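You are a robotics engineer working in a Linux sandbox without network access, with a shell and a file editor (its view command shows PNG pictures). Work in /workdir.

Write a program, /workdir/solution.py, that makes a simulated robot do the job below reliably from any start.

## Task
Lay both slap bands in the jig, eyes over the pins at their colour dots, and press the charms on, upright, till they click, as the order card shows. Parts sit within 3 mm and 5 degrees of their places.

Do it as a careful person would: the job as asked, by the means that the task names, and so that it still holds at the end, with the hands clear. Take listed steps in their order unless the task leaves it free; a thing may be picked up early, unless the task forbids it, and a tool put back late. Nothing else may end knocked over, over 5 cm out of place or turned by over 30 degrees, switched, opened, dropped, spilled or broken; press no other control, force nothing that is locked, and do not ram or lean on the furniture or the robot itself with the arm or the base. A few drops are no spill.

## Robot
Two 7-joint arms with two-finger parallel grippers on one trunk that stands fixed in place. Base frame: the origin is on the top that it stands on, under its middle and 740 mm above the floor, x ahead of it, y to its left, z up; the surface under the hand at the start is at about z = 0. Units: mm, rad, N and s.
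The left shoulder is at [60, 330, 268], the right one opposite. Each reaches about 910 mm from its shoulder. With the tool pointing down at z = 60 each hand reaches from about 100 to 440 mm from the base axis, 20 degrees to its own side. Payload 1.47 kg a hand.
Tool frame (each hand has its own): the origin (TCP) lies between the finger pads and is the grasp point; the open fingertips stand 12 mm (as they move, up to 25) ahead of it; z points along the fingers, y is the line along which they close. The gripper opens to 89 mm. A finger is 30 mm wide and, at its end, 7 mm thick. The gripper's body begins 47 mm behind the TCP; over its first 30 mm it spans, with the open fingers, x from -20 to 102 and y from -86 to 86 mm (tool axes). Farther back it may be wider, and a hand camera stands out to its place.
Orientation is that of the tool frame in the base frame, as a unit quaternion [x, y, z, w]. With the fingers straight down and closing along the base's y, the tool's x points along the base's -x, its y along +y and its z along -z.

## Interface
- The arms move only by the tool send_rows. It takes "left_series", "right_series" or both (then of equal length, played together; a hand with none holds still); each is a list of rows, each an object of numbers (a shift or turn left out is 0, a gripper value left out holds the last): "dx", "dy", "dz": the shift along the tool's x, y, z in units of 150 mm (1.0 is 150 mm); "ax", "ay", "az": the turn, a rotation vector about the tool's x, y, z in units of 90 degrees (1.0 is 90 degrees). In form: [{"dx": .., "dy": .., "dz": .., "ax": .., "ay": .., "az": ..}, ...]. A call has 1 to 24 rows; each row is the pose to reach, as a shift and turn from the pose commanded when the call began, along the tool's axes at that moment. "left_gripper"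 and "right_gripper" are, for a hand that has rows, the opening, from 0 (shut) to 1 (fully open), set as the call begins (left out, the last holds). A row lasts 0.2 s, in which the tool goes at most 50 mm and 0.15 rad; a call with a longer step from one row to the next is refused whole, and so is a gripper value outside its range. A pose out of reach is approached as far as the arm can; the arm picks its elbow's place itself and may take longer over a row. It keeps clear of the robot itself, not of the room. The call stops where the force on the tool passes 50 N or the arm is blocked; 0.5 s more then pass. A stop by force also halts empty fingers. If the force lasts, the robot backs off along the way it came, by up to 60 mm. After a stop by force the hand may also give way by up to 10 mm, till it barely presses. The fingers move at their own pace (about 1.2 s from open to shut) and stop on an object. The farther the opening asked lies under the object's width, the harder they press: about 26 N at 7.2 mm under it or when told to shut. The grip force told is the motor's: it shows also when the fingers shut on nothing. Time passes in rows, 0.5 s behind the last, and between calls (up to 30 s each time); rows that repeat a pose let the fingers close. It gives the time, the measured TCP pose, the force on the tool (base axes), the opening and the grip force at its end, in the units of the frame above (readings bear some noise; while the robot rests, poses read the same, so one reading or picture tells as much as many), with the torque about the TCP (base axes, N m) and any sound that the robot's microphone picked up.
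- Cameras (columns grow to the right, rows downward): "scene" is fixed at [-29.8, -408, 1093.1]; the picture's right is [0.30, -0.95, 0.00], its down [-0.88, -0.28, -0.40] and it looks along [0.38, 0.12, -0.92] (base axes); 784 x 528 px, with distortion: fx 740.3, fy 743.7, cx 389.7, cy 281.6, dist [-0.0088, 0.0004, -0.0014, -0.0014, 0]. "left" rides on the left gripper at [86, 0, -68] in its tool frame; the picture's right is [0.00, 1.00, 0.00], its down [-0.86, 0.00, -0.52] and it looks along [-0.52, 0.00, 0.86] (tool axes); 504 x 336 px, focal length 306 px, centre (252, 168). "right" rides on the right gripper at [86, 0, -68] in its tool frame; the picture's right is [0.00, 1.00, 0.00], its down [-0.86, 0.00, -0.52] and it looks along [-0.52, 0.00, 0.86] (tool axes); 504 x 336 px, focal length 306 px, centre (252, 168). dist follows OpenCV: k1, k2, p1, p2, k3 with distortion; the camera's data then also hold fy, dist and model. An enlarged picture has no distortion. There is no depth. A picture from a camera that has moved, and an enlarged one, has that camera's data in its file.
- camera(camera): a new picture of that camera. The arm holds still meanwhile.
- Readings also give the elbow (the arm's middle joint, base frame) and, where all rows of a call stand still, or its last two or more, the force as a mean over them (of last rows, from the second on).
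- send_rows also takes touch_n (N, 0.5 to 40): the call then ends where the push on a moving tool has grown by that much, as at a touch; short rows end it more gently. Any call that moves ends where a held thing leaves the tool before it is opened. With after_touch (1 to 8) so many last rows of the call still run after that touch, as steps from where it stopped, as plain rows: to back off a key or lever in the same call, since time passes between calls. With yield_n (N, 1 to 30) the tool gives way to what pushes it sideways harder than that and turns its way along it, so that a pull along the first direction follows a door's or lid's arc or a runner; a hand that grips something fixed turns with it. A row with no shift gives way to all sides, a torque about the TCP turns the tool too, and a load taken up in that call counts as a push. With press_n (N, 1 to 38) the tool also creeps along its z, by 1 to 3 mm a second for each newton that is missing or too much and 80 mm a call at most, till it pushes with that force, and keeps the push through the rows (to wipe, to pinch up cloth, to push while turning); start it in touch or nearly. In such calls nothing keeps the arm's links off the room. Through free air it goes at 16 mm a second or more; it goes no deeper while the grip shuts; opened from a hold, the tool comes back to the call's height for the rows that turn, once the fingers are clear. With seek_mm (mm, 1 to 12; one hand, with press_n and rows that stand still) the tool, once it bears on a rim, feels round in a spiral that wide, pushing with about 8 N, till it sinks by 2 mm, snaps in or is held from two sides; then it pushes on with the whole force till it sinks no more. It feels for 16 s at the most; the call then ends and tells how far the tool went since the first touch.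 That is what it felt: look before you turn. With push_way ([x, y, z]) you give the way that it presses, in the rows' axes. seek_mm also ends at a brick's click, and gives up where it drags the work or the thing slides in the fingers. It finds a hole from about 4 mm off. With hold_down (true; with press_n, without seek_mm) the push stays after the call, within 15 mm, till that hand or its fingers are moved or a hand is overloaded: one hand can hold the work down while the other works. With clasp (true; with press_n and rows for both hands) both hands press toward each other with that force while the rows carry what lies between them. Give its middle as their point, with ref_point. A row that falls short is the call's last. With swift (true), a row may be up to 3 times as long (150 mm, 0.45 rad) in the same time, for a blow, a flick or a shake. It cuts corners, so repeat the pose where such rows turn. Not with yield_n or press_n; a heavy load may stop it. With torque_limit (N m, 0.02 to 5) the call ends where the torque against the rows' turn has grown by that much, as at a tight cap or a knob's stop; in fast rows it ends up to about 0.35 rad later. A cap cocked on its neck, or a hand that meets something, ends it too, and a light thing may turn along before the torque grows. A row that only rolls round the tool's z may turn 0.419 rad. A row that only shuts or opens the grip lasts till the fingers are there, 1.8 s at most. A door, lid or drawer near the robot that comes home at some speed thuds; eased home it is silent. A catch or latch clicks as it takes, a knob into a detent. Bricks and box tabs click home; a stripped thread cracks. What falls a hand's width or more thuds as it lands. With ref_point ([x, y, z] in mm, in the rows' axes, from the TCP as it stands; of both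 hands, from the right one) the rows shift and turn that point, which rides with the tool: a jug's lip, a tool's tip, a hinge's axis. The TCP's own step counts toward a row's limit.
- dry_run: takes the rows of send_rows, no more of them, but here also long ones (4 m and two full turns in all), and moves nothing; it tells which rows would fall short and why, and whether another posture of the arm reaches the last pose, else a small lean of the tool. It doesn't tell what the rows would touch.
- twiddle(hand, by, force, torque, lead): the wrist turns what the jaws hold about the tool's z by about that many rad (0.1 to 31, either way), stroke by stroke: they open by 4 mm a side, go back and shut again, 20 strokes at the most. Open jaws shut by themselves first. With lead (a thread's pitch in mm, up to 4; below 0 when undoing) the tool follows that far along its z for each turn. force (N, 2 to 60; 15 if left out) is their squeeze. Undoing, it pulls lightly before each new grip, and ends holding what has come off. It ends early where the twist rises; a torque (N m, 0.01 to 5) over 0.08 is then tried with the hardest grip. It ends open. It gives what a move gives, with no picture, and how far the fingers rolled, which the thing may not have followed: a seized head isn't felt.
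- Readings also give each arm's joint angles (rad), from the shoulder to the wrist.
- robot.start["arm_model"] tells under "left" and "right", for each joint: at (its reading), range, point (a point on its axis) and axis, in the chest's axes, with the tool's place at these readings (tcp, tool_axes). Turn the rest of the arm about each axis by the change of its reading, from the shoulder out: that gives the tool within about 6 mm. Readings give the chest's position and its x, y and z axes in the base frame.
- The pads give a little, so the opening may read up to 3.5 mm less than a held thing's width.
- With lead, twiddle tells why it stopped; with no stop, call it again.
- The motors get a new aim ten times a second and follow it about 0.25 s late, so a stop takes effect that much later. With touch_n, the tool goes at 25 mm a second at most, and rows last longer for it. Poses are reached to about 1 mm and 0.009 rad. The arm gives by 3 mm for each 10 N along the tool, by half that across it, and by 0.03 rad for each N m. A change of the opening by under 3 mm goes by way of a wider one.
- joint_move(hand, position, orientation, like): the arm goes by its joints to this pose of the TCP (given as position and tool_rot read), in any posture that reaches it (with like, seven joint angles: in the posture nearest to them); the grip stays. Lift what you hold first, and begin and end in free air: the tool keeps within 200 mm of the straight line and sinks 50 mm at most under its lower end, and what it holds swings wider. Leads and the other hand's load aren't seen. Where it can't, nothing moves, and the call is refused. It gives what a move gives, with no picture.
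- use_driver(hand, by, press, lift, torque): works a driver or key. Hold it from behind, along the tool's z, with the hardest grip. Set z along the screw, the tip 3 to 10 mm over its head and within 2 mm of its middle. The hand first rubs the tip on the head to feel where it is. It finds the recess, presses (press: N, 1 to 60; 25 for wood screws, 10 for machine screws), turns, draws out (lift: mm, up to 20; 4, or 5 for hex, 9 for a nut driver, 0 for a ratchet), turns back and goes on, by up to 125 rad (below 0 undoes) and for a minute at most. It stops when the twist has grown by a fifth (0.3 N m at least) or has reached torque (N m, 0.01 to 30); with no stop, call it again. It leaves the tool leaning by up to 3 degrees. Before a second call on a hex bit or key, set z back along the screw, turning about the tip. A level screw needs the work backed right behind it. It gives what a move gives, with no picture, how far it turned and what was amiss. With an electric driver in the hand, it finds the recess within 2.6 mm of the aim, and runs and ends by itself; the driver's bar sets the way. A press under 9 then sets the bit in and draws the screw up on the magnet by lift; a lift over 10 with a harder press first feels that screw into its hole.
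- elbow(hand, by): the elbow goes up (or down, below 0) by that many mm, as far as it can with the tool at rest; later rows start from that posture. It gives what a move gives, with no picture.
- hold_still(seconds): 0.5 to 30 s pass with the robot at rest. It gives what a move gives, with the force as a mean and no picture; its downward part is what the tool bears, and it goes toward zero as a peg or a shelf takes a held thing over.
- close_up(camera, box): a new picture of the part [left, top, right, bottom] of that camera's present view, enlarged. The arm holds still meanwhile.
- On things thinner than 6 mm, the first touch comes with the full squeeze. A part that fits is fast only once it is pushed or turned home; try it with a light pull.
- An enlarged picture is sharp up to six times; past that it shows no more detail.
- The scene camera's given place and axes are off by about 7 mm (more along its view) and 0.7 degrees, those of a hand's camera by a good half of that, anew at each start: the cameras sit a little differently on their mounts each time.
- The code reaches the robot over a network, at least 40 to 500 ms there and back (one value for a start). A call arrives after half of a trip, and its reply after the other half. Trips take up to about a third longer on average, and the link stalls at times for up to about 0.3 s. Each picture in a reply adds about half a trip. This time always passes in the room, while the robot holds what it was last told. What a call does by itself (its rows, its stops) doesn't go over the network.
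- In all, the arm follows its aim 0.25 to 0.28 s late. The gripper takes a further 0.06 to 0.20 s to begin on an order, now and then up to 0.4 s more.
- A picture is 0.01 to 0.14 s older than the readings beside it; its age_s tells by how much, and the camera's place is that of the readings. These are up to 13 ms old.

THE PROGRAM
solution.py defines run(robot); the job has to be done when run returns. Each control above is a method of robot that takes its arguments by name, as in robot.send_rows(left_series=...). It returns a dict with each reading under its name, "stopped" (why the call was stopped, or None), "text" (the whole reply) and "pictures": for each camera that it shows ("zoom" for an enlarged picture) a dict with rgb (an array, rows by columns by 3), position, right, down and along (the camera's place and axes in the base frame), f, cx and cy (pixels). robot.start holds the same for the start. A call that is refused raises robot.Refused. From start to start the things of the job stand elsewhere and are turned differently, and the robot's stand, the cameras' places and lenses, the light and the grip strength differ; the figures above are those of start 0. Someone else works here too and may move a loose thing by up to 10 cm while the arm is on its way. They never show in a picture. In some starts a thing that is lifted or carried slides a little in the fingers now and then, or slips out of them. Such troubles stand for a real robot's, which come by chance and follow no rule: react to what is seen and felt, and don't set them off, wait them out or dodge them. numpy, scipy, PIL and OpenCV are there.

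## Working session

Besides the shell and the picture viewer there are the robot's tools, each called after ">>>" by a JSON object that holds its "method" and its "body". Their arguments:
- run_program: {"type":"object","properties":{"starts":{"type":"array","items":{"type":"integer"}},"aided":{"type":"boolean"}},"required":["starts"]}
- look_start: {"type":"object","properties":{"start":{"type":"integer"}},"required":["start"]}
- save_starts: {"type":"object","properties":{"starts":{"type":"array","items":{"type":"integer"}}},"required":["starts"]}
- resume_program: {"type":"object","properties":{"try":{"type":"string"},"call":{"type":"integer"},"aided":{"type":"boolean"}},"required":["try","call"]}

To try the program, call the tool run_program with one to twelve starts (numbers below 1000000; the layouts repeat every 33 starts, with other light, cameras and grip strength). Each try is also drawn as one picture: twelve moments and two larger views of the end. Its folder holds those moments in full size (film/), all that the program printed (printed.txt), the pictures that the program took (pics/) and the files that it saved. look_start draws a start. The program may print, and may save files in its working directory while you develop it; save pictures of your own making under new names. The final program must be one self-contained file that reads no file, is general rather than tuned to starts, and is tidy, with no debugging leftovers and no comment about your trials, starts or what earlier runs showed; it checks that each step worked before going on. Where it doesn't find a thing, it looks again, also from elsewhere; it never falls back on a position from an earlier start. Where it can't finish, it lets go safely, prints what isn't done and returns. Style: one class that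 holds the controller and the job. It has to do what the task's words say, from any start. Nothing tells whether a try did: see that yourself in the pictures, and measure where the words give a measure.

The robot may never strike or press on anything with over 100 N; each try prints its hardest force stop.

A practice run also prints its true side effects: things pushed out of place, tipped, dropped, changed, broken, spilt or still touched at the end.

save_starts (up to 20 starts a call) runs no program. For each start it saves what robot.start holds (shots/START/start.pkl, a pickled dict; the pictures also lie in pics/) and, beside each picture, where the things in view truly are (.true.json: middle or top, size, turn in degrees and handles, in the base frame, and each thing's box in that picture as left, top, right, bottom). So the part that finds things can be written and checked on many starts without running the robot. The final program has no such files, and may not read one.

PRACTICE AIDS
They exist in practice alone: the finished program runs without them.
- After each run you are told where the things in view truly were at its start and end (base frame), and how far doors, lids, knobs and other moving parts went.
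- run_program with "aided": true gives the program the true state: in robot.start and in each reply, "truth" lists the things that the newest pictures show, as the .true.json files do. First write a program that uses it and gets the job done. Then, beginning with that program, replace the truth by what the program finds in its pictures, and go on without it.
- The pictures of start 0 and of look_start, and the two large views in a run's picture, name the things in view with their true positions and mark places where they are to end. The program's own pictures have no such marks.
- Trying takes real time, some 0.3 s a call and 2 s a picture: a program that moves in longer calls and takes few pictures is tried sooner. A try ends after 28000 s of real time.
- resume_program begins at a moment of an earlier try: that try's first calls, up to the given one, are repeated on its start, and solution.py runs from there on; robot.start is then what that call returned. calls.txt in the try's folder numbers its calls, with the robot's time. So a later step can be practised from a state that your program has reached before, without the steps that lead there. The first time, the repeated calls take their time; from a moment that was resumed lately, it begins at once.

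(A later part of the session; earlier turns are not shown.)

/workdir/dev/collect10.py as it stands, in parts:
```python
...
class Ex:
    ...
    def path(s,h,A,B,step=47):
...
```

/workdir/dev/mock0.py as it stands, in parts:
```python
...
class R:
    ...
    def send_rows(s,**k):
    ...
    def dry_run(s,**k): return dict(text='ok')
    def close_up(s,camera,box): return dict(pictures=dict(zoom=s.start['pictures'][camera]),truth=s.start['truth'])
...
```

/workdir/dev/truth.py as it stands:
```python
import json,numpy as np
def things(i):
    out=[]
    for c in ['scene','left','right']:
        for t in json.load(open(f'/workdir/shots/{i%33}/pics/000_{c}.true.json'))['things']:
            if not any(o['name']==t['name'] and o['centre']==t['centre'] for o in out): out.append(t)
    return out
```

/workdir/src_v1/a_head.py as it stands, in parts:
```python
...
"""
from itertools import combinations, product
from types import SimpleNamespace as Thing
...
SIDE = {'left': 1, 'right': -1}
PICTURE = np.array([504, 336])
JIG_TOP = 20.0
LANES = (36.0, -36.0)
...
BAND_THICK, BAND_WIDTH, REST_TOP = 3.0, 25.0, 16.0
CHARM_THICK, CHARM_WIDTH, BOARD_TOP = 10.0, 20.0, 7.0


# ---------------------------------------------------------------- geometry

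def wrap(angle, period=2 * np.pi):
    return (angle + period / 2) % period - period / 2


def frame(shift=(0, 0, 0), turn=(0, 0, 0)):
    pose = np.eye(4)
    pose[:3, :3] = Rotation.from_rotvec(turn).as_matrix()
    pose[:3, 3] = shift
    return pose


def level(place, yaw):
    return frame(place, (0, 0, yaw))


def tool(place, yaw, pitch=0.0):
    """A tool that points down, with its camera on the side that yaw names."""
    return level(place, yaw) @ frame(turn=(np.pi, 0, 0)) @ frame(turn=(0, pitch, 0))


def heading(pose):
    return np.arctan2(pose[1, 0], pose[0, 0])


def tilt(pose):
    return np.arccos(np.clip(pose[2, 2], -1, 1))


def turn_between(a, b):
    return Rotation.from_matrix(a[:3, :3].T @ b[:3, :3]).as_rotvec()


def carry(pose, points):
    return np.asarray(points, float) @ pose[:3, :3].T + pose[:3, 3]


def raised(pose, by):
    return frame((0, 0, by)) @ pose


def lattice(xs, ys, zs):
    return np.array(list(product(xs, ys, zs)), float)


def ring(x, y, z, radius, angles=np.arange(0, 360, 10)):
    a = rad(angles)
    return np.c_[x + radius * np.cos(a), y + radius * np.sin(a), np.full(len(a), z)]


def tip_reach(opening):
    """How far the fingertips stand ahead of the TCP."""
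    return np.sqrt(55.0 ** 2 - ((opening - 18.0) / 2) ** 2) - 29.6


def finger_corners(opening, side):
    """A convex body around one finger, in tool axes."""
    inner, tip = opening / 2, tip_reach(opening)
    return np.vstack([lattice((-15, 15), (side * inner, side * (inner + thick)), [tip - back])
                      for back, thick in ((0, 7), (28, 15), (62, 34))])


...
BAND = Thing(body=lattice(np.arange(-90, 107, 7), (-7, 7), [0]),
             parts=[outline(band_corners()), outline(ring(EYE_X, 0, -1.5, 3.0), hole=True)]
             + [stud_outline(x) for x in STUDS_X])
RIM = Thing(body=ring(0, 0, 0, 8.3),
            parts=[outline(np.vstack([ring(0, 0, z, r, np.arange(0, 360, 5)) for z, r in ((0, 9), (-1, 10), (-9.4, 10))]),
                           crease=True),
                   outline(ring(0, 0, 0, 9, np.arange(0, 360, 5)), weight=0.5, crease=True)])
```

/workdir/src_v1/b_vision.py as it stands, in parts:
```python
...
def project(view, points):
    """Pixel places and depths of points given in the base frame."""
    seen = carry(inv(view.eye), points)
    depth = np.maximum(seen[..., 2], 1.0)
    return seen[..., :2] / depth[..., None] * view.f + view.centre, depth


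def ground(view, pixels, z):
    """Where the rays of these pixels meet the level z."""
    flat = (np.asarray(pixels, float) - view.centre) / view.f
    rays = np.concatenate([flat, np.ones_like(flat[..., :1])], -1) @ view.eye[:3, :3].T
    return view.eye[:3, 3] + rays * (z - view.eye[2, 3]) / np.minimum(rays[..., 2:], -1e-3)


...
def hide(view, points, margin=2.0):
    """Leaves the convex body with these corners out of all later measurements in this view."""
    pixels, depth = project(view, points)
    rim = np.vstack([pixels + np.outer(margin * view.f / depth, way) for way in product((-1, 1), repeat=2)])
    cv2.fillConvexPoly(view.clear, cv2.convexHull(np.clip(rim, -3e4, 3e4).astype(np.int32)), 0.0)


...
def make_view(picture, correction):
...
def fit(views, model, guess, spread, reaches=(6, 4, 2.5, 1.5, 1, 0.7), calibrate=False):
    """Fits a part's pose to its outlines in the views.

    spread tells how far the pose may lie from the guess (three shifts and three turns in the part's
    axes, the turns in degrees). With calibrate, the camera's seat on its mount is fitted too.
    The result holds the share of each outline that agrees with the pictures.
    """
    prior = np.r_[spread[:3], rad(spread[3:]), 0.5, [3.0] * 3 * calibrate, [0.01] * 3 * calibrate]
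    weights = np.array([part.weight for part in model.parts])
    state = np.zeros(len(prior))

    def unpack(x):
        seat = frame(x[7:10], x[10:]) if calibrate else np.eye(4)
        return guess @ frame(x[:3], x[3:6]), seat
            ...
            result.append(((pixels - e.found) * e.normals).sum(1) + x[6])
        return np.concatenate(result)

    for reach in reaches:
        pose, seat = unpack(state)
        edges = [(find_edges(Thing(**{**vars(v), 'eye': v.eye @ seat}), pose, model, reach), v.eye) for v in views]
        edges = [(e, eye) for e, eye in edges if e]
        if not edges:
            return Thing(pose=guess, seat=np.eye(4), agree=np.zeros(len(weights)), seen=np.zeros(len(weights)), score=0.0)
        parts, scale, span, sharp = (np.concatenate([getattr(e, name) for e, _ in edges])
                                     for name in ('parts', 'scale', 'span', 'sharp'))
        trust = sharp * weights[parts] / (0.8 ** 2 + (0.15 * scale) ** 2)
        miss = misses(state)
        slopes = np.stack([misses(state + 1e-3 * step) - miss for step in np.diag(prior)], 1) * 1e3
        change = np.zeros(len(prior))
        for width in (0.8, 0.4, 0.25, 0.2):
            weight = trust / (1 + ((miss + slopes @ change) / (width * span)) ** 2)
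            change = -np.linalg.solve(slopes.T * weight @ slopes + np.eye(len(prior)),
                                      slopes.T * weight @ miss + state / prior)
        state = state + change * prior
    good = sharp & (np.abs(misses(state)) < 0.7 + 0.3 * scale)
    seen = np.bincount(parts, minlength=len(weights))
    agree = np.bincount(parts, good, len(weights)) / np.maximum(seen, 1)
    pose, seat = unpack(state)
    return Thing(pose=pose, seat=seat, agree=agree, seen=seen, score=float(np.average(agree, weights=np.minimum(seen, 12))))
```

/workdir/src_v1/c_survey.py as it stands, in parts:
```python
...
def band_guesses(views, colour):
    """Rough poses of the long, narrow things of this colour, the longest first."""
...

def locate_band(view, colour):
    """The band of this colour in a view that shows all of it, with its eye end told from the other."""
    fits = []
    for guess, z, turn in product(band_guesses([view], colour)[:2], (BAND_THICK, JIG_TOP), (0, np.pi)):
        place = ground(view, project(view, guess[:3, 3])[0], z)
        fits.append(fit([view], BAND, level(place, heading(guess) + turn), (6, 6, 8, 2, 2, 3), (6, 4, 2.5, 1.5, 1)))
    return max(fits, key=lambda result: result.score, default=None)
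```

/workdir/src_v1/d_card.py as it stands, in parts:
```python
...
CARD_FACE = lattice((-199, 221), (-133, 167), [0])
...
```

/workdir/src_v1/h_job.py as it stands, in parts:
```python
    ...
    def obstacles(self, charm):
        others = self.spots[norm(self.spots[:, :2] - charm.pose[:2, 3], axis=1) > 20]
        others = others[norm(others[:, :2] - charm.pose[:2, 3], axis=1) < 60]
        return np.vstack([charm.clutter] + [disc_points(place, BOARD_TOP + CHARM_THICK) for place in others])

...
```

>>> {"method": "run_program", "body": {"starts": [9]}}

```text
start 9: the program ran to its end; ended at 91 s after 193 calls; force stops 0; side effects: none; picture: runs/015_start9/film.png
truly, at the start (base frame, mm): band jig middle [303.0, -150.0, 14.0], turned -90.0 degrees; slap band middle [214.0, 166.0, 18.0], turned -87.0 degrees; slap band middle [225.0, -472.0, 18.0], turned -93.0 degrees; heart charm middle [310.0, -581.0, 5.0], turned 81.0 degrees; letter m charm middle [535.0, 252.0, 5.0], turned 144.0 degrees; letter a charm middle [469.0, -535.0, 12.0], turned -1.0 degrees; letter m charm middle [357.0, 207.0, 12.0], turned -130.0 degrees; letter a charm middle [297.0, -496.0, 5.0], turned -110.0 degrees; letter n charm middle [485.0, -62.0, 5.0], turned -70.0 degrees; heart charm middle [492.0, -415.0, 12.0], turned 66.0 degrees; star charm middle [310.0, 141.0, 12.0], turned -87.0 degrees; letter b charm middle [447.0, -600.0, 9.0], turned 40.0 degrees; letter r charm middle [520.0, 77.0, 5.0], turned 46.0 degrees; letter a charm middle [421.0, -471.0, 12.0], turned -57.0 degrees; letter v charm middle [303.0, 208.0, 12.0], turned -64.0 degrees; letter o charm middle [412.0, -420.0, 12.0], turned -35.0 degrees
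truly, at the end (base frame, mm): band jig middle [303.0, -150.0, 14.0], turned -90.0 degrees; slap band middle [214.0, 166.0, 18.0], turned -87.0 degrees; slap band middle [225.0, -472.0, 18.0], turned -93.0 degrees; heart charm middle [310.0, -581.0, 5.0], turned 81.0 degrees; letter m charm middle [535.0, 252.0, 5.0], turned 144.0 degrees; letter a charm middle [469.0, -535.0, 12.0], turned -1.0 degrees; letter m charm middle [357.0, 207.0, 12.0], turned -130.0 degrees; letter a charm middle [297.0, -496.0, 5.0], turned -110.0 degrees; letter n charm middle [485.0, -62.0, 5.0], turned -70.0 degrees; star charm middle [310.0, 141.0, 12.0], turned -87.0 degrees; letter b charm middle [447.0, -600.0, 9.0], turned 40.0 degrees; letter r charm middle [520.0, 77.0, 5.0], turned 46.0 degrees; letter a charm middle [421.0, -471.0, 12.0], turned -57.0 degrees; letter v charm middle [303.0, 208.0, 12.0], turned -64.0 degrees; letter o charm middle [412.0, -420.0, 12.0], turned -35.0 degrees; star charm middle [285.0, 96.0, 12.0], turned -159.0 degrees

T right hand would fall short: row 6, 7, 8, 9 (row 6: the arm would meet the robot's body; short by 12.0 mm and 0.0 rad; no clear posture reaches the last pose from here; it does with the tool turned by [-0.244, 0.087, 0.0] rad about the base axes)
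real 175 sim 90.7
```

```bash
cd /workdir; grep -E '^X' runs/015_start9/log.txt | cut -c1-170 | sed 's/^X jm .* ->/   jm/;s/err.*//'
```

```text
   jm [-0.0, -0.45, 0.0, 2.56, -0.0, 1.04, 0.0] dt 1.1 
   jm [0.89, -0.12, -0.66, 2.23, 3.06, -1.01, -0.42] dt 4.6 
X flip roll -150 z40 B   B   B   B   B+  .   .   | z100 B   .   | z160 B   .  
   jm [0.93, -0.13, -0.7, 2.23, 3.05, -1.01, -0.94] dt 2.7 
X flip roll -120 z40 B   B   B   .   .   .   .   | z100 B   .   | z160 B+  .  
   jm [0.86, -0.12, -0.63, 2.23, 3.06, -1.01, -1.47] dt 2.7 
X flip roll -90 z40 B   B   B   B   .   .   .   | z100 B   .   | z160 B   .  
   jm [0.89, -0.12, -0.66, 2.23, 3.06, -1.01, -1.81] dt 2.5 
X flip roll -70 z40 B   B   B   B   .   .   .   | z100 B   .   | z160 B   .  
   jm [0.92, -0.12, -0.69, 2.23, 3.05, -1.01, -2.15] dt 2.7 
X flip roll -50 z40 B   B   B   .   .   .   .   | z100 .   .   | z160 .   .  
   jm [0.96, -0.13, -0.72, 2.23, 3.04, -1.01, -2.5] dt 2.5 
X flip roll -30 z40 B   B   .   .   .   .   .   | z100 .   .   | z160 .   .  
   jm [1.0, -0.13, -0.76, 2.23, 3.04, -1.01, -2.84] dt 2.6 
X flip roll -10 z40 B   B   B+  .   .   .   .   | z100 .   .   | z160 B+  .  
   jm [0.94, -0.12, -0.7, 2.23, 3.04, -1.01, -3.02] dt 2.3 
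X flip roll 0 z40 B   B   .   .   .   .   .   | z100 .   .   | z160 .   .  
   jm [-0.5, -0.12, 0.62, 2.23, -3.06, -1.01, 2.87] dt 10.1 
X flip roll 10 z40 B   B   .   .   .   .   .   | z100 .   .   | z160 B+  .  
   jm [-0.46, -0.12, 0.58, 2.23, -3.07, -1.01, 2.53] dt 2.5 
X flip roll 30 z40 B   B   .   .   .   .   .   | z100 .   .   | z160 B+  .  
   jm [-0.42, -0.12, 0.55, 2.23, -3.07, -1.01, 2.18] dt 2.6 
X flip roll 50 z40 B   B   B   .   .   .   .   | z100 B+  .   | z160 B+  .  
   jm [-0.51, -0.12, 0.62, 2.23, -3.06, -1.01, 1.81] dt 2.5 
X flip roll 70 z40 B   B   B   B   .   .   .   | z100 B   .   | z160 B   .  
   jm [-0.47, -0.12, 0.59, 2.23, -3.06, -1.01, 1.47] dt 2.7 
X flip roll 90 z40 B   B   B   B   B   .   .   | z100 B   .   | z160 B   .  
   jm [-0.41, -0.11, 0.54, 2.23, -3.07, -1.01, 0.96] dt 2.7 
X flip roll 120 z40 B   B   B   B   .   .   .   | z100 B   .   | z160 B+  .  
   jm [-0.5, -0.12, 0.62, 2.23, -3.06, -1.01, 0.42] dt 2.8 
X flip roll 150 z40 B   B   B   B   .   .   .   | z100 B   .   | z160 B   B+ 
   jm [0.92, -0.12, -0.69, 2.23, 3.05, -1.01, -3.03] dt 9.2 
X at [1.09, -0.58, -0.61, 2.89, 2.69, -0.8, -2.42] [ 193.1 -306.   100.6]
X at [0.96, -0.52, -0.53, 2.88, 2.77, -0.77, -2.12] [ 192.2 -307.3   99.8]
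X at [1.29, -0.68, -0.73, 2.91, 2.56, -0.86, -2.67] [ 192.3 -306.3   99.9]
X at [1.32, -0.89, -0.57, 2.72, 2.69, -1.26, -2.66] [ 193.4 -305.3  201. ]
X at [2.67, -1.42, -1.3, 2.39, 1.87, -1.65, -3.06] [ 310.6 -144.   128.9]
X at [2.98, -0.79, -1.89, 1.96, 2.27, -1.08, -0.62] [365.9 -72.5  99.7]
   jm [0.0, -0.45, -0.01, 2.56, -0.0, 1.03, 0.0] dt 4.6 
```

```bash
cd /workdir; for r in 011_start9 013_start2 013_start3 013_start7 013_start11 013_start21; do echo $r; grep -E "fit press_charm charm" runs/$r/log.txt | awk '{print $8,$9,$10,$11,$12,$13}' | sed 's/\[1.0.*//;s/\[0\.[0-9],.*//' | tr '\n' ';' | cut -c1-900; echo; grep -E "^X band|misses" runs/$r/log.txt | cut -c1-120 | head -6; done
```

```text
011_start9
t0.5 d[-0.7 0.9 1.2] s0.98 ;t0.4 d[-0.2 -0.1 0.2] s0.86 ;t0.8 d[-0.6 1.6 -1. ] s0.97;t0.4 d[ 0. -0.2 0.2] s0.93;t1.6 d[-0.4 1.9 -0.1] s0.98 ;t0.7 d[-0. 0.6 0.5] s0.89 ;t0.8 d[-0.6 -0.8 -0. ] s0.97;t0.5 d[0.6 0.6 1.2] s0.89 ;t0.8 d[-0.2 -0.8 -0.4] s0.95 ;t0.0 d[-0.2 -0.2 0.1] s0.85 ;t0.8 d[-0.9 -0.6 -0.9] s0.99 ;t0.3 d[-1.1 0.1 -1.4] s0.96 ;t0.5 d[-1.4 -1. -0.4] s1.00 ;t0.3 d[-1. -0.1 -0.5] s0.96 ;t0.5 d[ 0.2 -0.4 0.1] s1.00;t0.0 d[ 0.7 -0.1 1.6] s0.88;t0.8 d[-0.2 -1.3 -0.1] s0.99 ;t0.2 d[-0.4 -0.3 0.4] s0.86 ;t1.3 d[ 0.1 -0.4 -0.6] s1.00;t0.2 d[-0.1 0.4 0.2] s0.99 ;t0.3 d[-0.6 -0.4 0.1] s0.95 ;t0.1 d[ 0.8 -0.2 1. ];t0.5 d[-1.1 -1.4 0.7] s0.99 ;t0.6 d[-0.8 -0.4 1.7] s0.93 ;t0.7 d[-0.7 -2.3 0.2] s0.97 ;t0.3 d[-0. -0. 1.4] s0.83 ;t0.9 d[-1.4 -1.4 0.7] s0.98 ;t0.5 d[-0.3 0.1 2.1] s0.96 ;

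misses [[-0.39, -0.08, 0.05], [-0.39, 0.33, 0.95]]
misses [[-0.31, -0.7, 0.74], [-0.31, -0.63, 0.57]]
013_start2
t0.7 d[0.2 2.1 0.3] s0.95 ;t0.5 d[ 0.6 -0.3 2.2] s0.99;t0.4 d[-1.6 -1.6 -0.3] s0.95 ;t0.7 d[0.3 0.2 0.2] s0.99 ;t0.2 d[ 1.3 0.3 -1.4] s1.00;t0.5 d[ 1.4 -1.2 0.7] s0.99;t1.1 d[-0.5 0.7 0.8] s1.00 ;t0.3 d[ 2. -1.2 -0.8] s0.97;

X band down ok=False off=[1.4 0.8] [295.6, -163.2, 52.5] -13.4 F [-0.3, -0.3, -0.9] M [0.01, 0.0, 0.01] 24.5 stopped in 
X band seek [293.1, -163.3, 45.1] -13.0 F [0.1, -0.8, 1.2] M [-0.03, -0.02, 0.03] 25.2 stopped in row 2 (left hand): it 
misses [[0.49, 0.21, 0.42], [0.49, 0.55, 0.77]]
X band down ok=False off=[-0.2 -1.6] [277.0, -235.8, 51.1] -13.1 F [-0.7, -0.8, 0.0] M [0.05, -0.01, 0.02] 24.8 stopped 
X band seek [273.5, -234.7, 45.4] -15.6 F [0.2, -0.3, -0.1] M [-0.02, 0.01, 0.08] 25.3 stopped in row 2 (right hand): it
misses [[-0.19, 0.2, 0.41], [-0.21, -0.47, 2.78]]
013_start3
t0.2 d[-1.5 -1.1 -1.5] s0.97 ;t0.4 d[ 0.8 -0.7 1.2] s1.00;t0.7 d[-0.3 -1.6 1.5] s0.99 ;t0.5 d[-1.7 -0.4 -0. ] s1.00;t0.5 d[ 2.3 1.2 -1.4] s0.96;t0.5 d[ 0.2 1.3 -0.8] s0.97;t0.4 d[0.8 1.4 0.4] s0.97 ;t1.6 d[-0.3 0.4 -0.1] s0.99 ;

X band down ok=False off=[-0.9  1.3] [324.8, 257.6, 52.8] -172.4 F [0.3, -0.3, 0.3] M [0.01, -0.05, 0.0] 24.6 stopped in
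X band seek [324.8, 256.2, 45.7] -173.1 F [-1.4, -0.5, 0.7] M [-0.04, -0.03, 0.02] 24.6 stopped in row 2 (left hand): it
misses [[0.01, -0.44, -0.69], [-0.0, -0.31, -2.66]]
misses [[0.01, -0.41, 0.46], [0.01, -0.42, 0.36]]
X band down ok=False off=[-1.6  0.2] [315.0, 326.6, 48.9] 7.3 F [3.6, 0.4, 0.1] M [-0.01, 0.0, 0.08] 24.8 stopped in row
X band seek [312.9, 328.1, 45.2] 4.2 F [5.0, 2.6, 2.2] M [-0.02, 0.06, 0.2] 25.2 
013_start7
t0.3 d[-0.2 0.7 1. ] s0.98;t0.6 d[-0.3 -0.2 0.4] s0.98 ;t0.4 d[1.1 1. 0.8] s0.99 ;

X band down ok=False off=[0.9 1.3] [295.4, -249.3, 51.2] -161.9 F [0.1, 0.3, 0.8] M [0.01, -0.11, -0.02] 25.0 stopped in
X band seek [294.0, -250.6, 45.6] -161.8 F [-0.2, -0.9, 0.4] M [-0.03, -0.02, -0.03] 25.0 stopped in row 2 (left hand): 
misses [[-0.27, -0.43, 0.61], [-0.27, -0.08, -0.08]]
013_start11
t0.4 d[-0.5 0.2 0. ] s0.96;t0.1 d[-0.2 0.2 -1.1] s0.99 ;t1.4 d[-1.3 -0.3 -0. ] s0.99;t0.6 d[-1.9 -0.1 0.4] s0.99 ;

X band down ok=False off=[1.6 0. ] [340.4, -248.4, 51.4] -90.2 F [0.3, -0.4, -0.2] M [-0.06, -0.01, -0.02] 24.9 stopped 
X band seek [334.2, -247.4, 45.4] -87.9 F [0.1, -0.9, 0.4] M [-0.01, -0.02, 0.0] 25.3 stopped in row 2 (left hand): it s
misses [[-0.52, -0.01, 0.04], [-0.53, -0.56, -1.56]]
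X band down ok=False off=[ 0.3 -1.6] [265.0, -251.7, 47.3] -88.2 F [0.1, 0.5, 1.4] M [-0.03, 0.02, 0.0] 24.6 stopped in 
misses [[0.67, 1.61, -1.55], [0.66, -0.45, -0.69]]
X band down ok=False off=[0.  1.6] [261.7, -248.2, 51.4] 91.6 F [0.6, 0.3, -0.2] M [0.12, 0.0, 0.01] 25.3 stopped in row
013_start21
t0.5 d[ 0.4 -0.9 0.2] s1.00;t0.6 d[-1.1 -0.5 -0.1] s0.96 ;t0.7 d[ 0.9 -1.3 -0.9] s0.98;t0.6 d[-0.4 -1. -1. ] s0.94;t0.6 d[ 0.9 -1.1 0.7] s0.70;t0.8 d[-0.9 -0.1 -0.4] s0.96 ;t0.7 d[-1.2 0.8 1.1] s1.00 ;

X band down ok=False off=[0.4 1.5] [356.9, -190.6, 52.2] 38.6 F [0.1, -0.7, -0.1] M [-0.01, 0.0, -0.02] 25.0 stopped in 
X band seek [355.6, -190.6, 45.2] 38.5 F [-0.7, 0.6, 0.4] M [0.01, 0.02, 0.05] 25.0 stopped in row 2 (right hand): it sa
misses [[0.38, -0.64, -0.24], [0.38, -0.15, -1.08]]
```

```bash
cd /workdir; python3 - <<'E'
import cv2,numpy as np
ims=[cv2.resize(cv2.imread(f'shots/{i}/pics/000_scene.png'),None,fx=.62,fy=.62,interpolation=cv2.INTER_AREA) for i in (2,8,14,16,19,22,25,28,31)]
cv2.imwrite('v/a.png',np.vstack([np.hstack(ims[k:k+3]) for k in (0,3,6)]))
E
```

```text
(no output)
```

View /workdir/v/a.png

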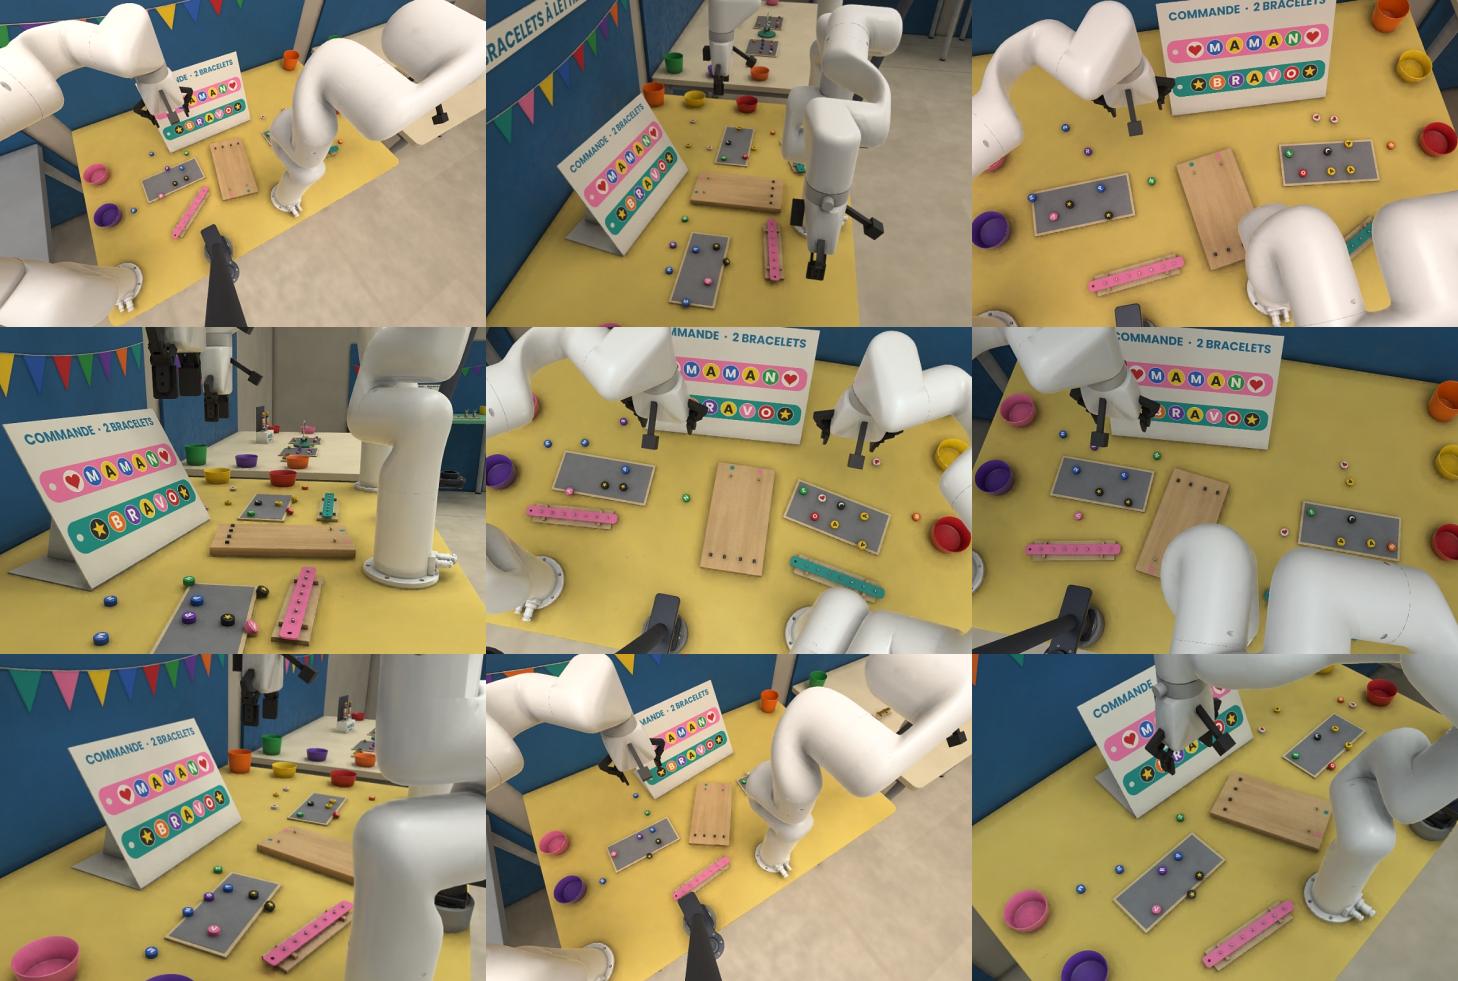

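```bash
cd /workdir; for r in 011_start9 013_start2 013_start3 013_start7 013_start11 013_start21; do echo $r; grep -A1 -E "pic .*measure_charm" runs/$r/log.txt | grep " charm [0-9]" | awk '{printf "%s:z%s %s %s %s; ", $2,$5,$7,$9,$10}' | cut -c1-1100; echo; done; python3 - <<'E'
import sys;sys.path.insert(0,'/workdir/dev')
from truth import things
import collections
print(collections.Counter((t['centre'][2],round(t['tilt'])) for i in range(33) for t in things(i) if 'charm' in t['name']))
E
```

```text
011_start9
3:z8.9 t0.0 rim0.99 k1.000; 4:z17.0 t0.0 rim0.94 k1.155; 8:z17.6 t0.0 rim0.98 k1.048; 4:z16.4 t0.0 rim0.94 k1.162; 6:z10.2 t0.0 rim0.96 k1.056; 0:z17.8 t0.0 rim0.93 k1.016; 0:z17.9 t0.0 rim0.99 k1.024; 2:z18.4 t0.0 rim1.00 k1.028; 2:z10.4 t0.0 rim1.00 k1.026; 7:z18.0 t0.0 rim1.00 k1.045; 1:z17.2 t0.0 rim0.99 k0.990; 2:z18.7 t0.0 rim0.99 k1.026; 0:z10.9 t0.0 rim0.92 k1.011; 0:z10.7 t0.0 rim0.90 k1.027; 0:z10.7 t0.0 rim0.93 k1.017; 0:z10.9 t0.0 rim1.00 k1.020; 5:z14.1 t18.2 rim0.99 k1.050; 5:z10.1 t0.0 rim0.97 k1.046; 1:z9.9 t0.0 rim0.97 k0.992; 1:z10.2 t0.0 rim0.94 k0.984; 8:z17.6 t0.0 rim0.98 k1.048; 

013_start2
4:z16.5 t0.0 rim0.90 k1.218; 3:z8.0 t0.0 rim0.96 k1.001; 3:z8.2 t0.0 rim0.95 k1.002; 4:z16.9 t0.0 rim0.90 k1.217; 6:z17.2 t0.0 rim1.00 k1.064; 7:z19.3 t0.0 rim1.00 k1.042; 1:z10.6 t0.0 rim0.95 k0.990; 1:z10.8 t0.0 rim0.93 k0.989; 1:z10.6 t0.0 rim0.94 k0.990; 1:z11.6 t0.0 rim0.94 k0.984; 1:z10.7 t0.0 rim0.93 k0.990; 1:z10.4 t0.0 rim0.91 k0.990; 1:z9.4 t0.0 rim0.95 k0.991; 1:z9.1 t0.0 rim0.97 k0.996; 8:z16.2 t0.0 rim0.96 k1.052; 8:z16.0 t0.0 rim0.97 k1.055; 8:z8.7 t0.0 rim0.96 k1.052; 0:z10.8 t0.0 rim0.90 k1.019; 0:z11.3 t0.0 rim1.00 k1.010; 

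013_start3
4:z17.1 t0.0 rim0.90 k1.149; 3:z8.9 t0.0 rim0.95 k1.003; 4:z17.1 t0.0 rim0.85 k1.107; 4:z8.5 t0.0 rim0.86 k1.136; 8:z16.3 t0.0 rim0.97 k1.056; 2:z18.5 t0.0 rim1.00 k0.985; 0:z10.5 t0.0 rim0.86 k1.027; 0:z11.5 t0.0 rim0.85 k1.013; 7:z17.4 t0.0 rim0.99 k1.051; 7:z17.9 t0.0 rim1.00 k1.050; 7:z10.7 t0.0 rim0.99 k1.052; 2:z18.6 t0.0 rim1.00 k0.984; 2:z18.1 t0.0 rim1.00 k0.989; 2:z18.5 t0.0 rim1.00 k0.994; 2:z18.3 t0.0 rim1.00 k0.984; 2:z17.9 t0.0 rim1.00 k0.990; 

013_start7
3:z8.5 t0.0 rim0.93 k1.002; 1:z9.7 t0.0 rim0.97 k0.996; 1:z16.5 t0.0 rim0.98 k0.995; 0:z10.6 t0.0 rim1.00 k1.010; 

013_start11
3:z8.0 t0.0 rim0.97 k0.999; 0:z9.7 t0.0 rim0.99 k1.026; 2:z17.3 t0.0 rim0.99 k0.977; 2:z16.1 t0.0 rim0.96 k0.982; 1:z9.4 t0.0 rim0.99 k0.992; 

013_start21
8:z16.6 t0.0 rim1.00 k1.056; 7:z9.9 t0.0 rim0.99 k1.053; 2:z18.4 t0.0 rim1.00 k1.026; 4:z16.1 t0.0 rim0.92 k1.164; 6:z8.8 t0.0 rim1.00 k1.060; 4:z15.9 t0.0 rim0.92 k1.171; 5:z15.3 t24.3 rim0.96 k1.036; 5:z11.2 t27.1 rim1.00 k1.059; 5:z12.6 t27.5 rim0.97 k1.053; 5:z9.6 t0.0 rim1.00 k1.051; 

Counter({(5.0, 0): 203, (12.0, 0): 197, (9.0, 34): 6, (10.0, 47): 3, (10.0, 42): 3, (9.0, 33): 3, (10.0, 43): 2, (10.0, 44): 2, (9.0, 31): 2, (9.0, 29): 2, (8.0, 25): 2, (10.0, 46): 2, (10.0, 48): 1, (10.0, 39): 1, (10.0, 45): 1, (9.0, 39): 1, (9.0, 38): 1})
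```

```bash
cd /workdir; grep -ho "heard[^']*" runs/01[13]*/log.txt | sort | uniq -c; grep -h "left the tool" runs/011*/log.txt | cut -c1-260; cp -r src src_v2; python3 - <<'E'
import re
p='src/b_vision.py';s=open(p).read()
s=s.replace("""            return Thing(pose=guess, seat=np.eye(4), agree=np.zeros(len(weights)), seen=np.zeros(len(weights)), score=0.0)
        parts, scale, span, sharp = (np.concatenate([getattr(e, name) for e, _ in edges])
                                     for name in ('parts', 'scale', 'span', 'sharp'))""",
"""            return Thing(pose=guess, seat=np.eye(4), agree=0 * weights, seen=0 * weights, matched=np.empty((0, 3)), score=0.0)
        points, parts, scale, span, sharp = (np.concatenate([getattr(e, name) for e, _ in edges])
                                             for name in ('points', 'parts', 'scale', 'span', 'sharp'))""")
s=s.replace("""    return Thing(pose=pose, seat=seat, agree=agree, seen=seen, score=float(np.average(agree, weights=np.minimum(seen, 12))))""",
"""    return Thing(pose=pose, seat=seat, agree=agree, seen=seen, matched=points[good],
                 score=float(np.average(agree, weights=np.minimum(seen, 12))))""")
s=s.replace("""    The result holds the share of each outline that agrees with the pictures.""","""    The result holds the share of each outline that agrees with the pictures, and the points that do.""")
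open(p,'w').write(s)
p='src/c_survey.py';s=open(p).read()
old=s[s.index("def locate_band"):]
new='''def locate_band(view, colour):
    """The pose of the band of this colour, where the view shows its eye and both its ends, or None."""
    fits = []
    for guess, z, turn in product(band_guesses([view], colour)[:2], (BAND_THICK, JIG_TOP), (0, np.pi)):
        place = ground(view, project(view, guess[:3, 3])[0], z)
        found = fit([view], BAND, level(place, heading(guess) + turn), (6, 6, 8, 2, 4, 3), (6, 4, 2.5, 1.5, 1))
        ends = min((found.matched[:, 0] * side > 111).sum() for side in (1, -1))
        if ends >= 3 and found.score > 0.5 and found.agree[1] > 0.3:
            fits.append(found)
    return max(fits, key=lambda result: result.score).pose if fits else None


def laid_flat(view, pose, levels):
    """The pose put onto the nearest of these levels, along its line of sight, if it about lies there."""
    z = min(levels, key=lambda height: abs(height - pose[2, 3]))
    if abs(z - pose[2, 3]) > 3.4 or tilt(pose) > rad(2.5):
        return pose
    return level(ground(view, project(view, pose[:3, 3])[0], z), heading(pose))
'''
s=s.replace(old,new);open(p,'w').write(s)
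p='src/a_head.py';s=open(p).read()
s=s.replace("from itertools import combinations, product","from functools import lru_cache\nfrom itertools import islice, product")
s=s.replace("CHARM_THICK, CHARM_WIDTH, BOARD_TOP = 10.0, 20.0, 7.0\n","""CHARM_THICK, CHARM_WIDTH, BOARD_TOP = 10.0, 20.0, 7.0
BAND_LEVELS = BAND_THICK + np.array([0.0, REST_TOP, JIG_TOP])
CHARM_LEVELS = CHARM_THICK + np.array([0.0, BOARD_TOP, JIG_TOP, JIG_TOP + BAND_THICK])
""")
s=s.replace('''def lattice(xs''','''def apart(a, b):
    """The distance over the table between two poses."""
    return norm(a[:2, 3] - b[:2, 3])


def lattice(xs''')
s+='''CHARM_BODY, BAND_BODY = RIM.parts[0].points, lattice(np.linspace(-115, 115, 13), (-12.5, 12.5), (0, -BAND_THICK))
'''
open(p,'w').write(s)
E
cat > src/f_ctrl.py <<'E'


# ---------------------------------------------------------------- the robot and the job

OPEN, CHARM_OPENING, BAND_OPENING = 89.0, 32.0, 42.0
CARRY, HOVER, AIRY, HIGH = 82.0, 100.0, 220.0, 340.0
NEAR, FAR, ROLL = 212.0, 700.0, rad(165)
FLIP = rad(140)
WRIST = lattice((-75, 0, 60, 110), (-55, 0, 55), (-110, -160, -210))
PUSHES = (18.0, 26.0, 34.0)
ATTEMPTS = 6


@lru_cache(maxsize=None)
def hand_corners(opening):
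    """Points on the outside of the hand and its camera, in tool axes."""
    wide = 42 + opening / 2
    return np.vstack([finger_corners(opening, 1), finger_corners(opening, -1),
                      lattice((-20, 20), np.linspace(-wide, wide, 5), (-47, -77)),
                      lattice((60, 102), (-45, 0, 45), (-47, -77))])


def underfoot(pose, obstacles, margin=1.5):
    """How many of the obstacle points (x, y, top) the fingertips would meet in taking a charm."""
    along, across = np.abs((obstacles[:, :2] - pose[:2, 3]) @ pose[:2, :2]).T
    return int(((along < 15 + margin) & (across > CHARM_WIDTH / 2 - margin) & (across < CHARM_OPENING / 2 + 7 + margin)
                & (obstacles[:, 2] > pose[2, 3] - tip_reach(CHARM_OPENING) - 1.5)).sum())


def disc_points(place, top, radii=(5, 10)):
    return np.vstack([ring(place[0], place[1], top, radius, np.arange(0, 360, 15)) for radius in radii])


class Bracelets:
    """Drives both arms through the job. A step that fails raises RuntimeError and is taken up anew.

    An arm works in one of three postures: 0 is the plain one; in 1 and -1 the wrist is flipped
    outward, one way round or the other, so that the hand reaches close to the arm's own stand.
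    """

    def __init__(self, robot):
        self.robot, self.now = robot, robot.start
        self.base = {hand: np.array(robot.start['arm_model'][hand]['point'][0][:2]) for hand in SIDE}
        self.seat = {hand: np.eye(4) for hand in SIDE}
        self.mount = {hand: inv(self.pose(hand)) @ make_view(robot.start['pictures'][hand], np.eye(4)).told
                      for hand in SIDE}
        self.aim = {hand: self.pose(hand) for hand in SIDE}
        self.posture, self.barred = dict.fromkeys(SIDE, 0), []
        self.hand, self.held, self.clicked = 'left', None, False
        self.jig = self.card = self.table = self.room = None
        self.table_colour = {}
        self.lanes = [Thing(y=y, colour=None, band=None, done=False, failures=0) for y in LANES]
        self.slots, self.designs, self.charms, self.views, self.leads = [], [], [], [], []
        self.spots, self.surveys = np.empty((0, 3)), 0

    # ------------------------------------------------------------ what an arm can do

    def pose(self, hand=None):
        hand = hand or self.hand
        return frame(self.now[hand + '_position'], Rotation.from_quat(self.now[hand + '_tool_rot']).as_rotvec())

    def opening(self, hand=None):
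        return self.now[(hand or self.hand) + '_width']

    def spoke(self, hand, pose):
        """The way from an arm's stand to its wrist."""
        return pose[:2, 3] - 247 * pose[:2, 2] - self.base[hand]

    def bearing(self, hand, pose):
        return np.arctan2(*self.spoke(hand, pose)[::-1])

    def roll(self, hand, pose, posture=0):
        """The tool's yaw against the arm's direction, outward positive, within the wrist's one full turn."""
        yaw = np.arctan2(pose[0, 1], -pose[1, 1])
        return wrap(SIDE[hand] * (yaw - self.bearing(hand, pose)) - posture * FLIP) + posture * FLIP

    def posture_for(self, hand, *poses):
        nearest = min(poses, key=lambda pose: norm(self.spoke(hand, pose)))
        return 0 if norm(self.spoke(hand, nearest)) > NEAR else 1 if self.roll(hand, nearest) > 0 else -1

    def slack(self, hand, pose, posture):
        """About how many mm this pose lies inside what the arm reaches."""
        radius, roll = norm(self.spoke(hand, pose)), self.roll(hand, pose, posture)
        limits = [norm(self.spoke(other, pose)) - 185 for other in SIDE if other != hand]
        limits.append(60 * (ROLL - abs(roll - posture * FLIP)))
        if posture:
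            return min(*limits, radius - np.clip(109 + 40 * abs(wrap(roll)), 129, 182), 470 - radius, 440 - pose[0, 3])
        return min(*limits, radius - NEAR, FAR - radius)

    def free(self, poses, opening, load=None):
        """Whether the hand and its load keep off the card and the robot's stands in all these poses."""
        corners = hand_corners(round(opening)) if load is None else np.vstack([hand_corners(round(opening)), load])
        points = np.vstack([carry(pose, corners) for pose in poses])
        stands = [(base, 62) for base in self.base.values()] + [((0, 0), 42)]
        if any(((norm(points[:, :2] - place, axis=1) < radius) & (points[:, 2] < 330)).any() for place, radius in stands):
            return False
        if self.card is None:
            return True
        points = np.vstack([points] + [carry(pose, WRIST) for pose in poses])
        local = carry(inv(self.card), points)
        beside = (local[:, 0] < CARD_FACE[0, 0] - 10) | (local[:, 0] > CARD_FACE[-1, 0] + 10)
        return bool((beside | (local[:, 2] > 10) | (points[:, 2] > carry(self.card, CARD_FACE)[:, 2].max() + 20)).all())

    def within(self, hand, pose, opening, posture=0, load=None):
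        """Whether this hand should be able to come down to the pose, and has not failed to."""
        return (self.slack(hand, pose, posture) > 0
                and not any(who == hand and apart(pose, bad) < 10 and abs(wrap(heading(pose) - heading(bad))) < 0.3
                            for who, bad in self.barred)
                and self.free([raised(pose, by) for by in (0, 35, 70)], opening, load))

    # ------------------------------------------------------------ moving

    def line(self, hand, start, goal, step=45.0, posture=None):
        """Poses from start to goal, a row apart; they bend round the arm's stand and slow down at the end.

        The tool turns the short way or, given a posture, the way that the wrist can.
        """
        turns = [SIDE[hand] * self.roll(hand, pose, posture or 0) + self.bearing(hand, pose) for pose in (start, goal)]
        yaw = wrap(turns[1] - turns[0]) if posture is None else turns[1] - turns[0]
        lean = turn_between(level((0, 0, 0), yaw) @ start, goal)
        places = np.linspace(start[:3, 3], goal[:3, 3], 60)
        spokes = places[:, :2] - self.base[hand]
        radii = norm(spokes, axis=1)
        places[:, :2] += spokes * np.maximum(min(radii[0], radii[-1], 300) / radii - 1, 0)[:, None]
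        run = np.r_[0, np.cumsum(norm(np.diff(places, axis=0), axis=1) + 1e-9)]
        count = max(1, np.ceil(run[-1] / step), np.ceil((abs(yaw) + norm(lean)) / 0.145))
        poses = []
        for share in np.r_[np.arange(1, count), count - 0.35, count] / count:
            pose = level((0, 0, 0), yaw * share) @ start @ frame(turn=lean * share)
            pose[:3, 3] = [np.interp(share * run[-1], run, column) for column in places.T]
            poses.append(pose)
        return poses

    def routes(self, goal, opening):
        """Ways up, across and to the goal that keep the working hand and its load off the room."""
        def moved(pose, x=None, z=0.0):
            return frame((0 if x is None else x - pose[0, 3], 0, max(0.0, z - pose[2, 3]))) @ pose

        start = self.aim[self.hand]
        load = carry(self.held.grasp, self.held.points) if self.held else None
        if apart(start, goal) < 6 and norm(turn_between(start, goal)) < 0.1:
            yield self.line(self.hand, start, goal, 30.0)
        for z in (CARRY, HIGH):
            first, last = moved(start, z=z), moved(goal, z=z)
            for vias in ([], [moved(first, 340)], [moved(last, 340)], [moved(first, 340), moved(last, 340)]):
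                stops = [start, first, *vias, last, goal]
                legs = [self.line(self.hand, a, b, posture=self.posture[self.hand]) if np.abs(a - b).max() > 1e-6 else []
                        for a, b in zip(stops, stops[1:])]
                if self.free(sum(legs[1:], [goal]), opening, load):
                    yield sum(legs, []) or [goal]

    @staticmethod
    def rows(origin, poses):
        rows, last = [], np.zeros(3)
        for pose in poses:
            turn = turn_between(origin, pose)
            lap = 2 * np.pi * turn / max(norm(turn), 1e-9)
            last = min((turn, turn - lap, turn + lap), key=lambda other: norm(other - last))
            step = np.r_[carry(inv(origin), pose[:3, 3]) / 150, last / (np.pi / 2)]
            rows.append(dict(zip(('dx', 'dy', 'dz', 'ax', 'ay', 'az'), map(float, step))))
        return rows

    def reachable(self, poses):
        """Asks the robot whether the working hand could follow these poses from where it is."""
        few = poses[::-1][::len(poses) // 24 + 1][::-1]
        try:
            reply = self.robot.dry_run(**{self.hand + '_series': self.rows(self.aim[self.hand], few)})
        except self.robot.Refused:
            return False
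        return 'short' not in reply['text']

    def play(self, paths, opening=None, **options):
        """Sends each hand along its poses and minds what is heard and felt. Returns whether they ran to the end."""
        count = max(map(len, paths.values()))
        paths = {hand: [self.aim[hand]] + poses + poses[-1:] * (count - len(poses)) for hand, poses in paths.items()}
        for first in range(0, count, 20):
            call = {hand + '_series': self.rows(poses[first], poses[first + 1:first + 21]) for hand, poses in paths.items()}
            if opening is not None:
                call.update({hand + '_gripper': opening / OPEN for hand in paths})
            self.now = self.robot.send_rows(**call, **options)
            heard = self.now['text'].partition('heard')[2].partition('\n')[0]
            if 'snap' in heard or 'pop' in heard:
                self.clicked = heard.rfind('snap') > heard.rfind('pop')
            if self.now['stopped']:
                break
        for hand, poses in paths.items():
            self.follow(hand, poses[-1], unsure=self.now['stopped'] or 'press_n' in options)
        if self.held and ('left the tool' in (self.now['stopped'] or '') or self.opening() < self.held.width - 5):
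            self.held = None
            self.leads.append(self.pose())
            raise RuntimeError('the thing slipped out of the fingers')
        return not self.now['stopped'] and all(norm(self.pose(hand)[:3, 3] - poses[-1][:3, 3]) < 12 for hand, poses in paths.items())

    def follow(self, hand, goal, unsure):
        """Updates the pose about which the hand's landings scatter; short moves average the scatter out."""
        miss = carry(inv(goal), self.pose(hand)[:3, 3])
        share = 1.0 if unsure or norm(miss) > 3 else min(1.0, 0.4 + norm(goal[:3, 3] - self.aim[hand][:3, 3]) / 200)
        self.aim[hand] = goal @ frame(share * miss, share * turn_between(goal, self.pose(hand)))

    def move(self, goal, step=45.0, **options):
        return self.play({self.hand: self.line(self.hand, self.aim[self.hand], goal, step)}, **options)

    def rise(self, height, step=45.0):
        if self.aim[self.hand][2, 3] < height - 3:
            self.move(raised(self.aim[self.hand], height - self.aim[self.hand][2, 3]), step)

    def grip(self, opening):
        self.play({self.hand: [self.aim[self.hand]]}, opening)

    def settle(self, goal, points, tolerance):
        """Corrects the hand till these points of it (tool axes) stand over their places at the goal."""
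        for _ in range(3):
            if norm((carry(self.aim[self.hand], points) - carry(goal, points))[:, :2], axis=1).max() > tolerance:
                self.move(goal)

    def drifted(self):
        """Whether the working arm's elbow and wrist have wandered far from their posture."""
        joints = self.now[self.hand + '_joint angles']
        return abs(joints[2]) > 1.1 or abs(joints[4] - np.pi * self.posture[self.hand]) > 1.0

    def take_posture(self, posture, goal):
        """Sets the joints anew, in free air on the arm's own side, with the wrist turned as for the goal."""
        hand, side = self.hand, SIDE[self.hand]
        place = np.r_[self.base[hand] + (237, side * 166), AIRY]
        ahead, roll = self.bearing(hand, frame(place)), self.roll(hand, goal, posture)
        there = tool(place, ahead + side * self.roll(hand, self.pose()))
        if not self.try_routes(there):
            self.rise(AIRY)
        like = [0.6 * posture - side * ahead, -0.3, -0.5 * posture, 2.4, 2.95 * posture, 0.9 - 1.8 * abs(posture), roll - 2.9 * posture]
        turn = Rotation.from_matrix(tool(place, ahead + side * roll)[:3, :3])
        self.now = self.robot.joint_move(hand=hand, position=place.tolist(), orientation=turn.as_quat().tolist(),
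                                         like=[float(angle) for angle in like])
        wrist = self.now[hand + '_joint angles'][4]
        self.aim[hand], self.posture[hand] = self.pose(), int(np.sign(wrist)) * (abs(wrist) > np.pi / 2)
        if self.now['stopped']:
            self.grip(None)
            raise RuntimeError(f"the change of posture ended early: {self.now['stopped']}")

    def try_routes(self, goal, opening=None, onward=None):
        """Goes to the goal by the first route that the arm agrees to, along with a further pose behind it."""
        further = [] if onward is None else self.line(self.hand, goal, onward)
        for poses in islice(self.routes(goal, opening or self.opening()), 3):
            if self.reachable(poses + further):
                if not self.play({self.hand: poses}, opening):
                    raise RuntimeError(f"the move ended early: {self.now['stopped'] or 'out of reach'}")
                return True
        return False

    def go(self, goal, opening=None, onward=None, posture=None):
        """Brings the working hand to the goal, by way of a new posture if need be. Returns whether it could."""
        fresh = posture is not None and (posture != self.posture[self.hand] or self.drifted())
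        if not fresh and self.try_routes(goal, opening, onward):
            return True
        self.take_posture(self.posture_for(self.hand, goal) if posture is None else posture, goal)
        return self.try_routes(goal, opening, onward)

    def travel(self, goal, opening=None, onward=None, posture=None):
        if not self.go(goal, opening, onward, posture):
            self.barred.append((self.hand, goal))
            raise RuntimeError('no way to the next pose')

    def park(self, hand):
        goal = tool(np.r_[self.base[hand] + (50, SIDE[hand] * 390), 300], SIDE[hand] * rad(60))
        if apart(self.pose(hand), goal) > 20:
            self.hand = hand
            if not self.go(goal, posture=0):
                raise RuntimeError(f'the {hand} hand could not be parked')

    def use(self, hand):
        """Parks the other hand and makes this the working one."""
        self.park(next(other for other in SIDE if other != hand))
        self.hand = hand

    # ------------------------------------------------------------ looking

    def look(self, point=None, zoom=1.0, hand=None):
        """A picture of a hand's camera, enlarged about a point, with the fingers left out."""
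        hand = hand or self.hand
        box = np.r_[0, 0, PICTURE]
        if point is not None:
            whole = self.robot.start['pictures'][hand]
            seen = carry(inv(self.pose(hand) @ self.mount[hand] @ self.seat[hand]), point)
            half = PICTURE / 2 / zoom
            middle = np.clip(seen[:2] / max(seen[2], 1) * whole['f'] + (whole['cx'], whole['cy']), half, PICTURE - half)
            box = np.round(np.r_[middle - half, middle + half])
        reply = self.robot.close_up(camera=hand, box=[int(edge) for edge in box])
        view = make_view(reply['pictures']['zoom'], self.seat[hand])
        view.hand, view.tool = hand, view.told @ inv(self.mount[hand])
        for side in (1, -1):
            hide(view, carry(view.tool, finger_corners(self.opening(hand), side)), 1.0 if hand in self.table_colour else 5.0)
        if self.slots:
            hide(view, carry(self.card, CARD_FACE), 8)
        return view

    def camera_at(self, hand, place, yaw, pitch):
        pose = tool((0, 0, 0), yaw, pitch)
        return frame(place - carry(pose, self.mount[hand][:3, 3])) @ pose

    def aimed(self, hand, point, distance, yaw, pitch=0.0):
        """The tool pose that shows a point at this distance, above the fingers in the picture."""
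        way = carry(tool((0, 0, 0), yaw, pitch), (-np.sin(rad(24)), 0, np.cos(rad(24))))
        return self.camera_at(hand, point - distance * way, yaw, pitch)

    def look_down_on(self, point, distance, yaws=rad(np.arange(0, 360, 30)), pitch=rad(15)):
        """Brings a camera over a point, with one of these yaws and about this pitch, and takes a picture."""
        stations = []
        for hand, (rank, yaw), lean in product(SIDE, enumerate(yaws), rad([0, -15, -30])):
            goal = self.aimed(hand, point, distance, yaw, pitch + lean)
            turn = abs(self.roll(hand, goal) - self.roll(hand, self.pose(hand)))
            if self.within(hand, goal, OPEN):
                stations.append((0.2 * turn + 0.8 * (hand != self.hand) - 2 * lean + 0.1 * rank * (len(yaws) < 12), hand, goal))
        for _, hand, goal in sorted(stations, key=lambda station: station[0])[:5]:
            self.use(hand)
            if self.go(goal, OPEN, posture=0):
                return self.look()
        raise RuntimeError('no camera can be brought there')
E
```

```text
      1 heard: pop
     43 heard: snap
#161 t176.4 seat_band/travel R4 [292.6, -156.0, 109.9] F[-0.1, 0.5, 0.6] w17.5  ['stopped in row 4 (right hand): the held thing left the tool; the commanded pose is now the measured one']
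Setback: the move ended early: stopped in row 4 (right hand): the held thing left the tool; the commanded pose is now the measured one
#628 t632.8 press_charm/travel L20 [462.9, 102.1, 91.7] F[-1.3, -0.3, 0.6] w11.6  ['stopped in row 11 (left hand): the held thing left the tool; the commanded pose is now the measured one']
Setback: the move ended early: stopped in row 11 (left hand): the held thing left the tool; the commanded pose is now the measured one
```

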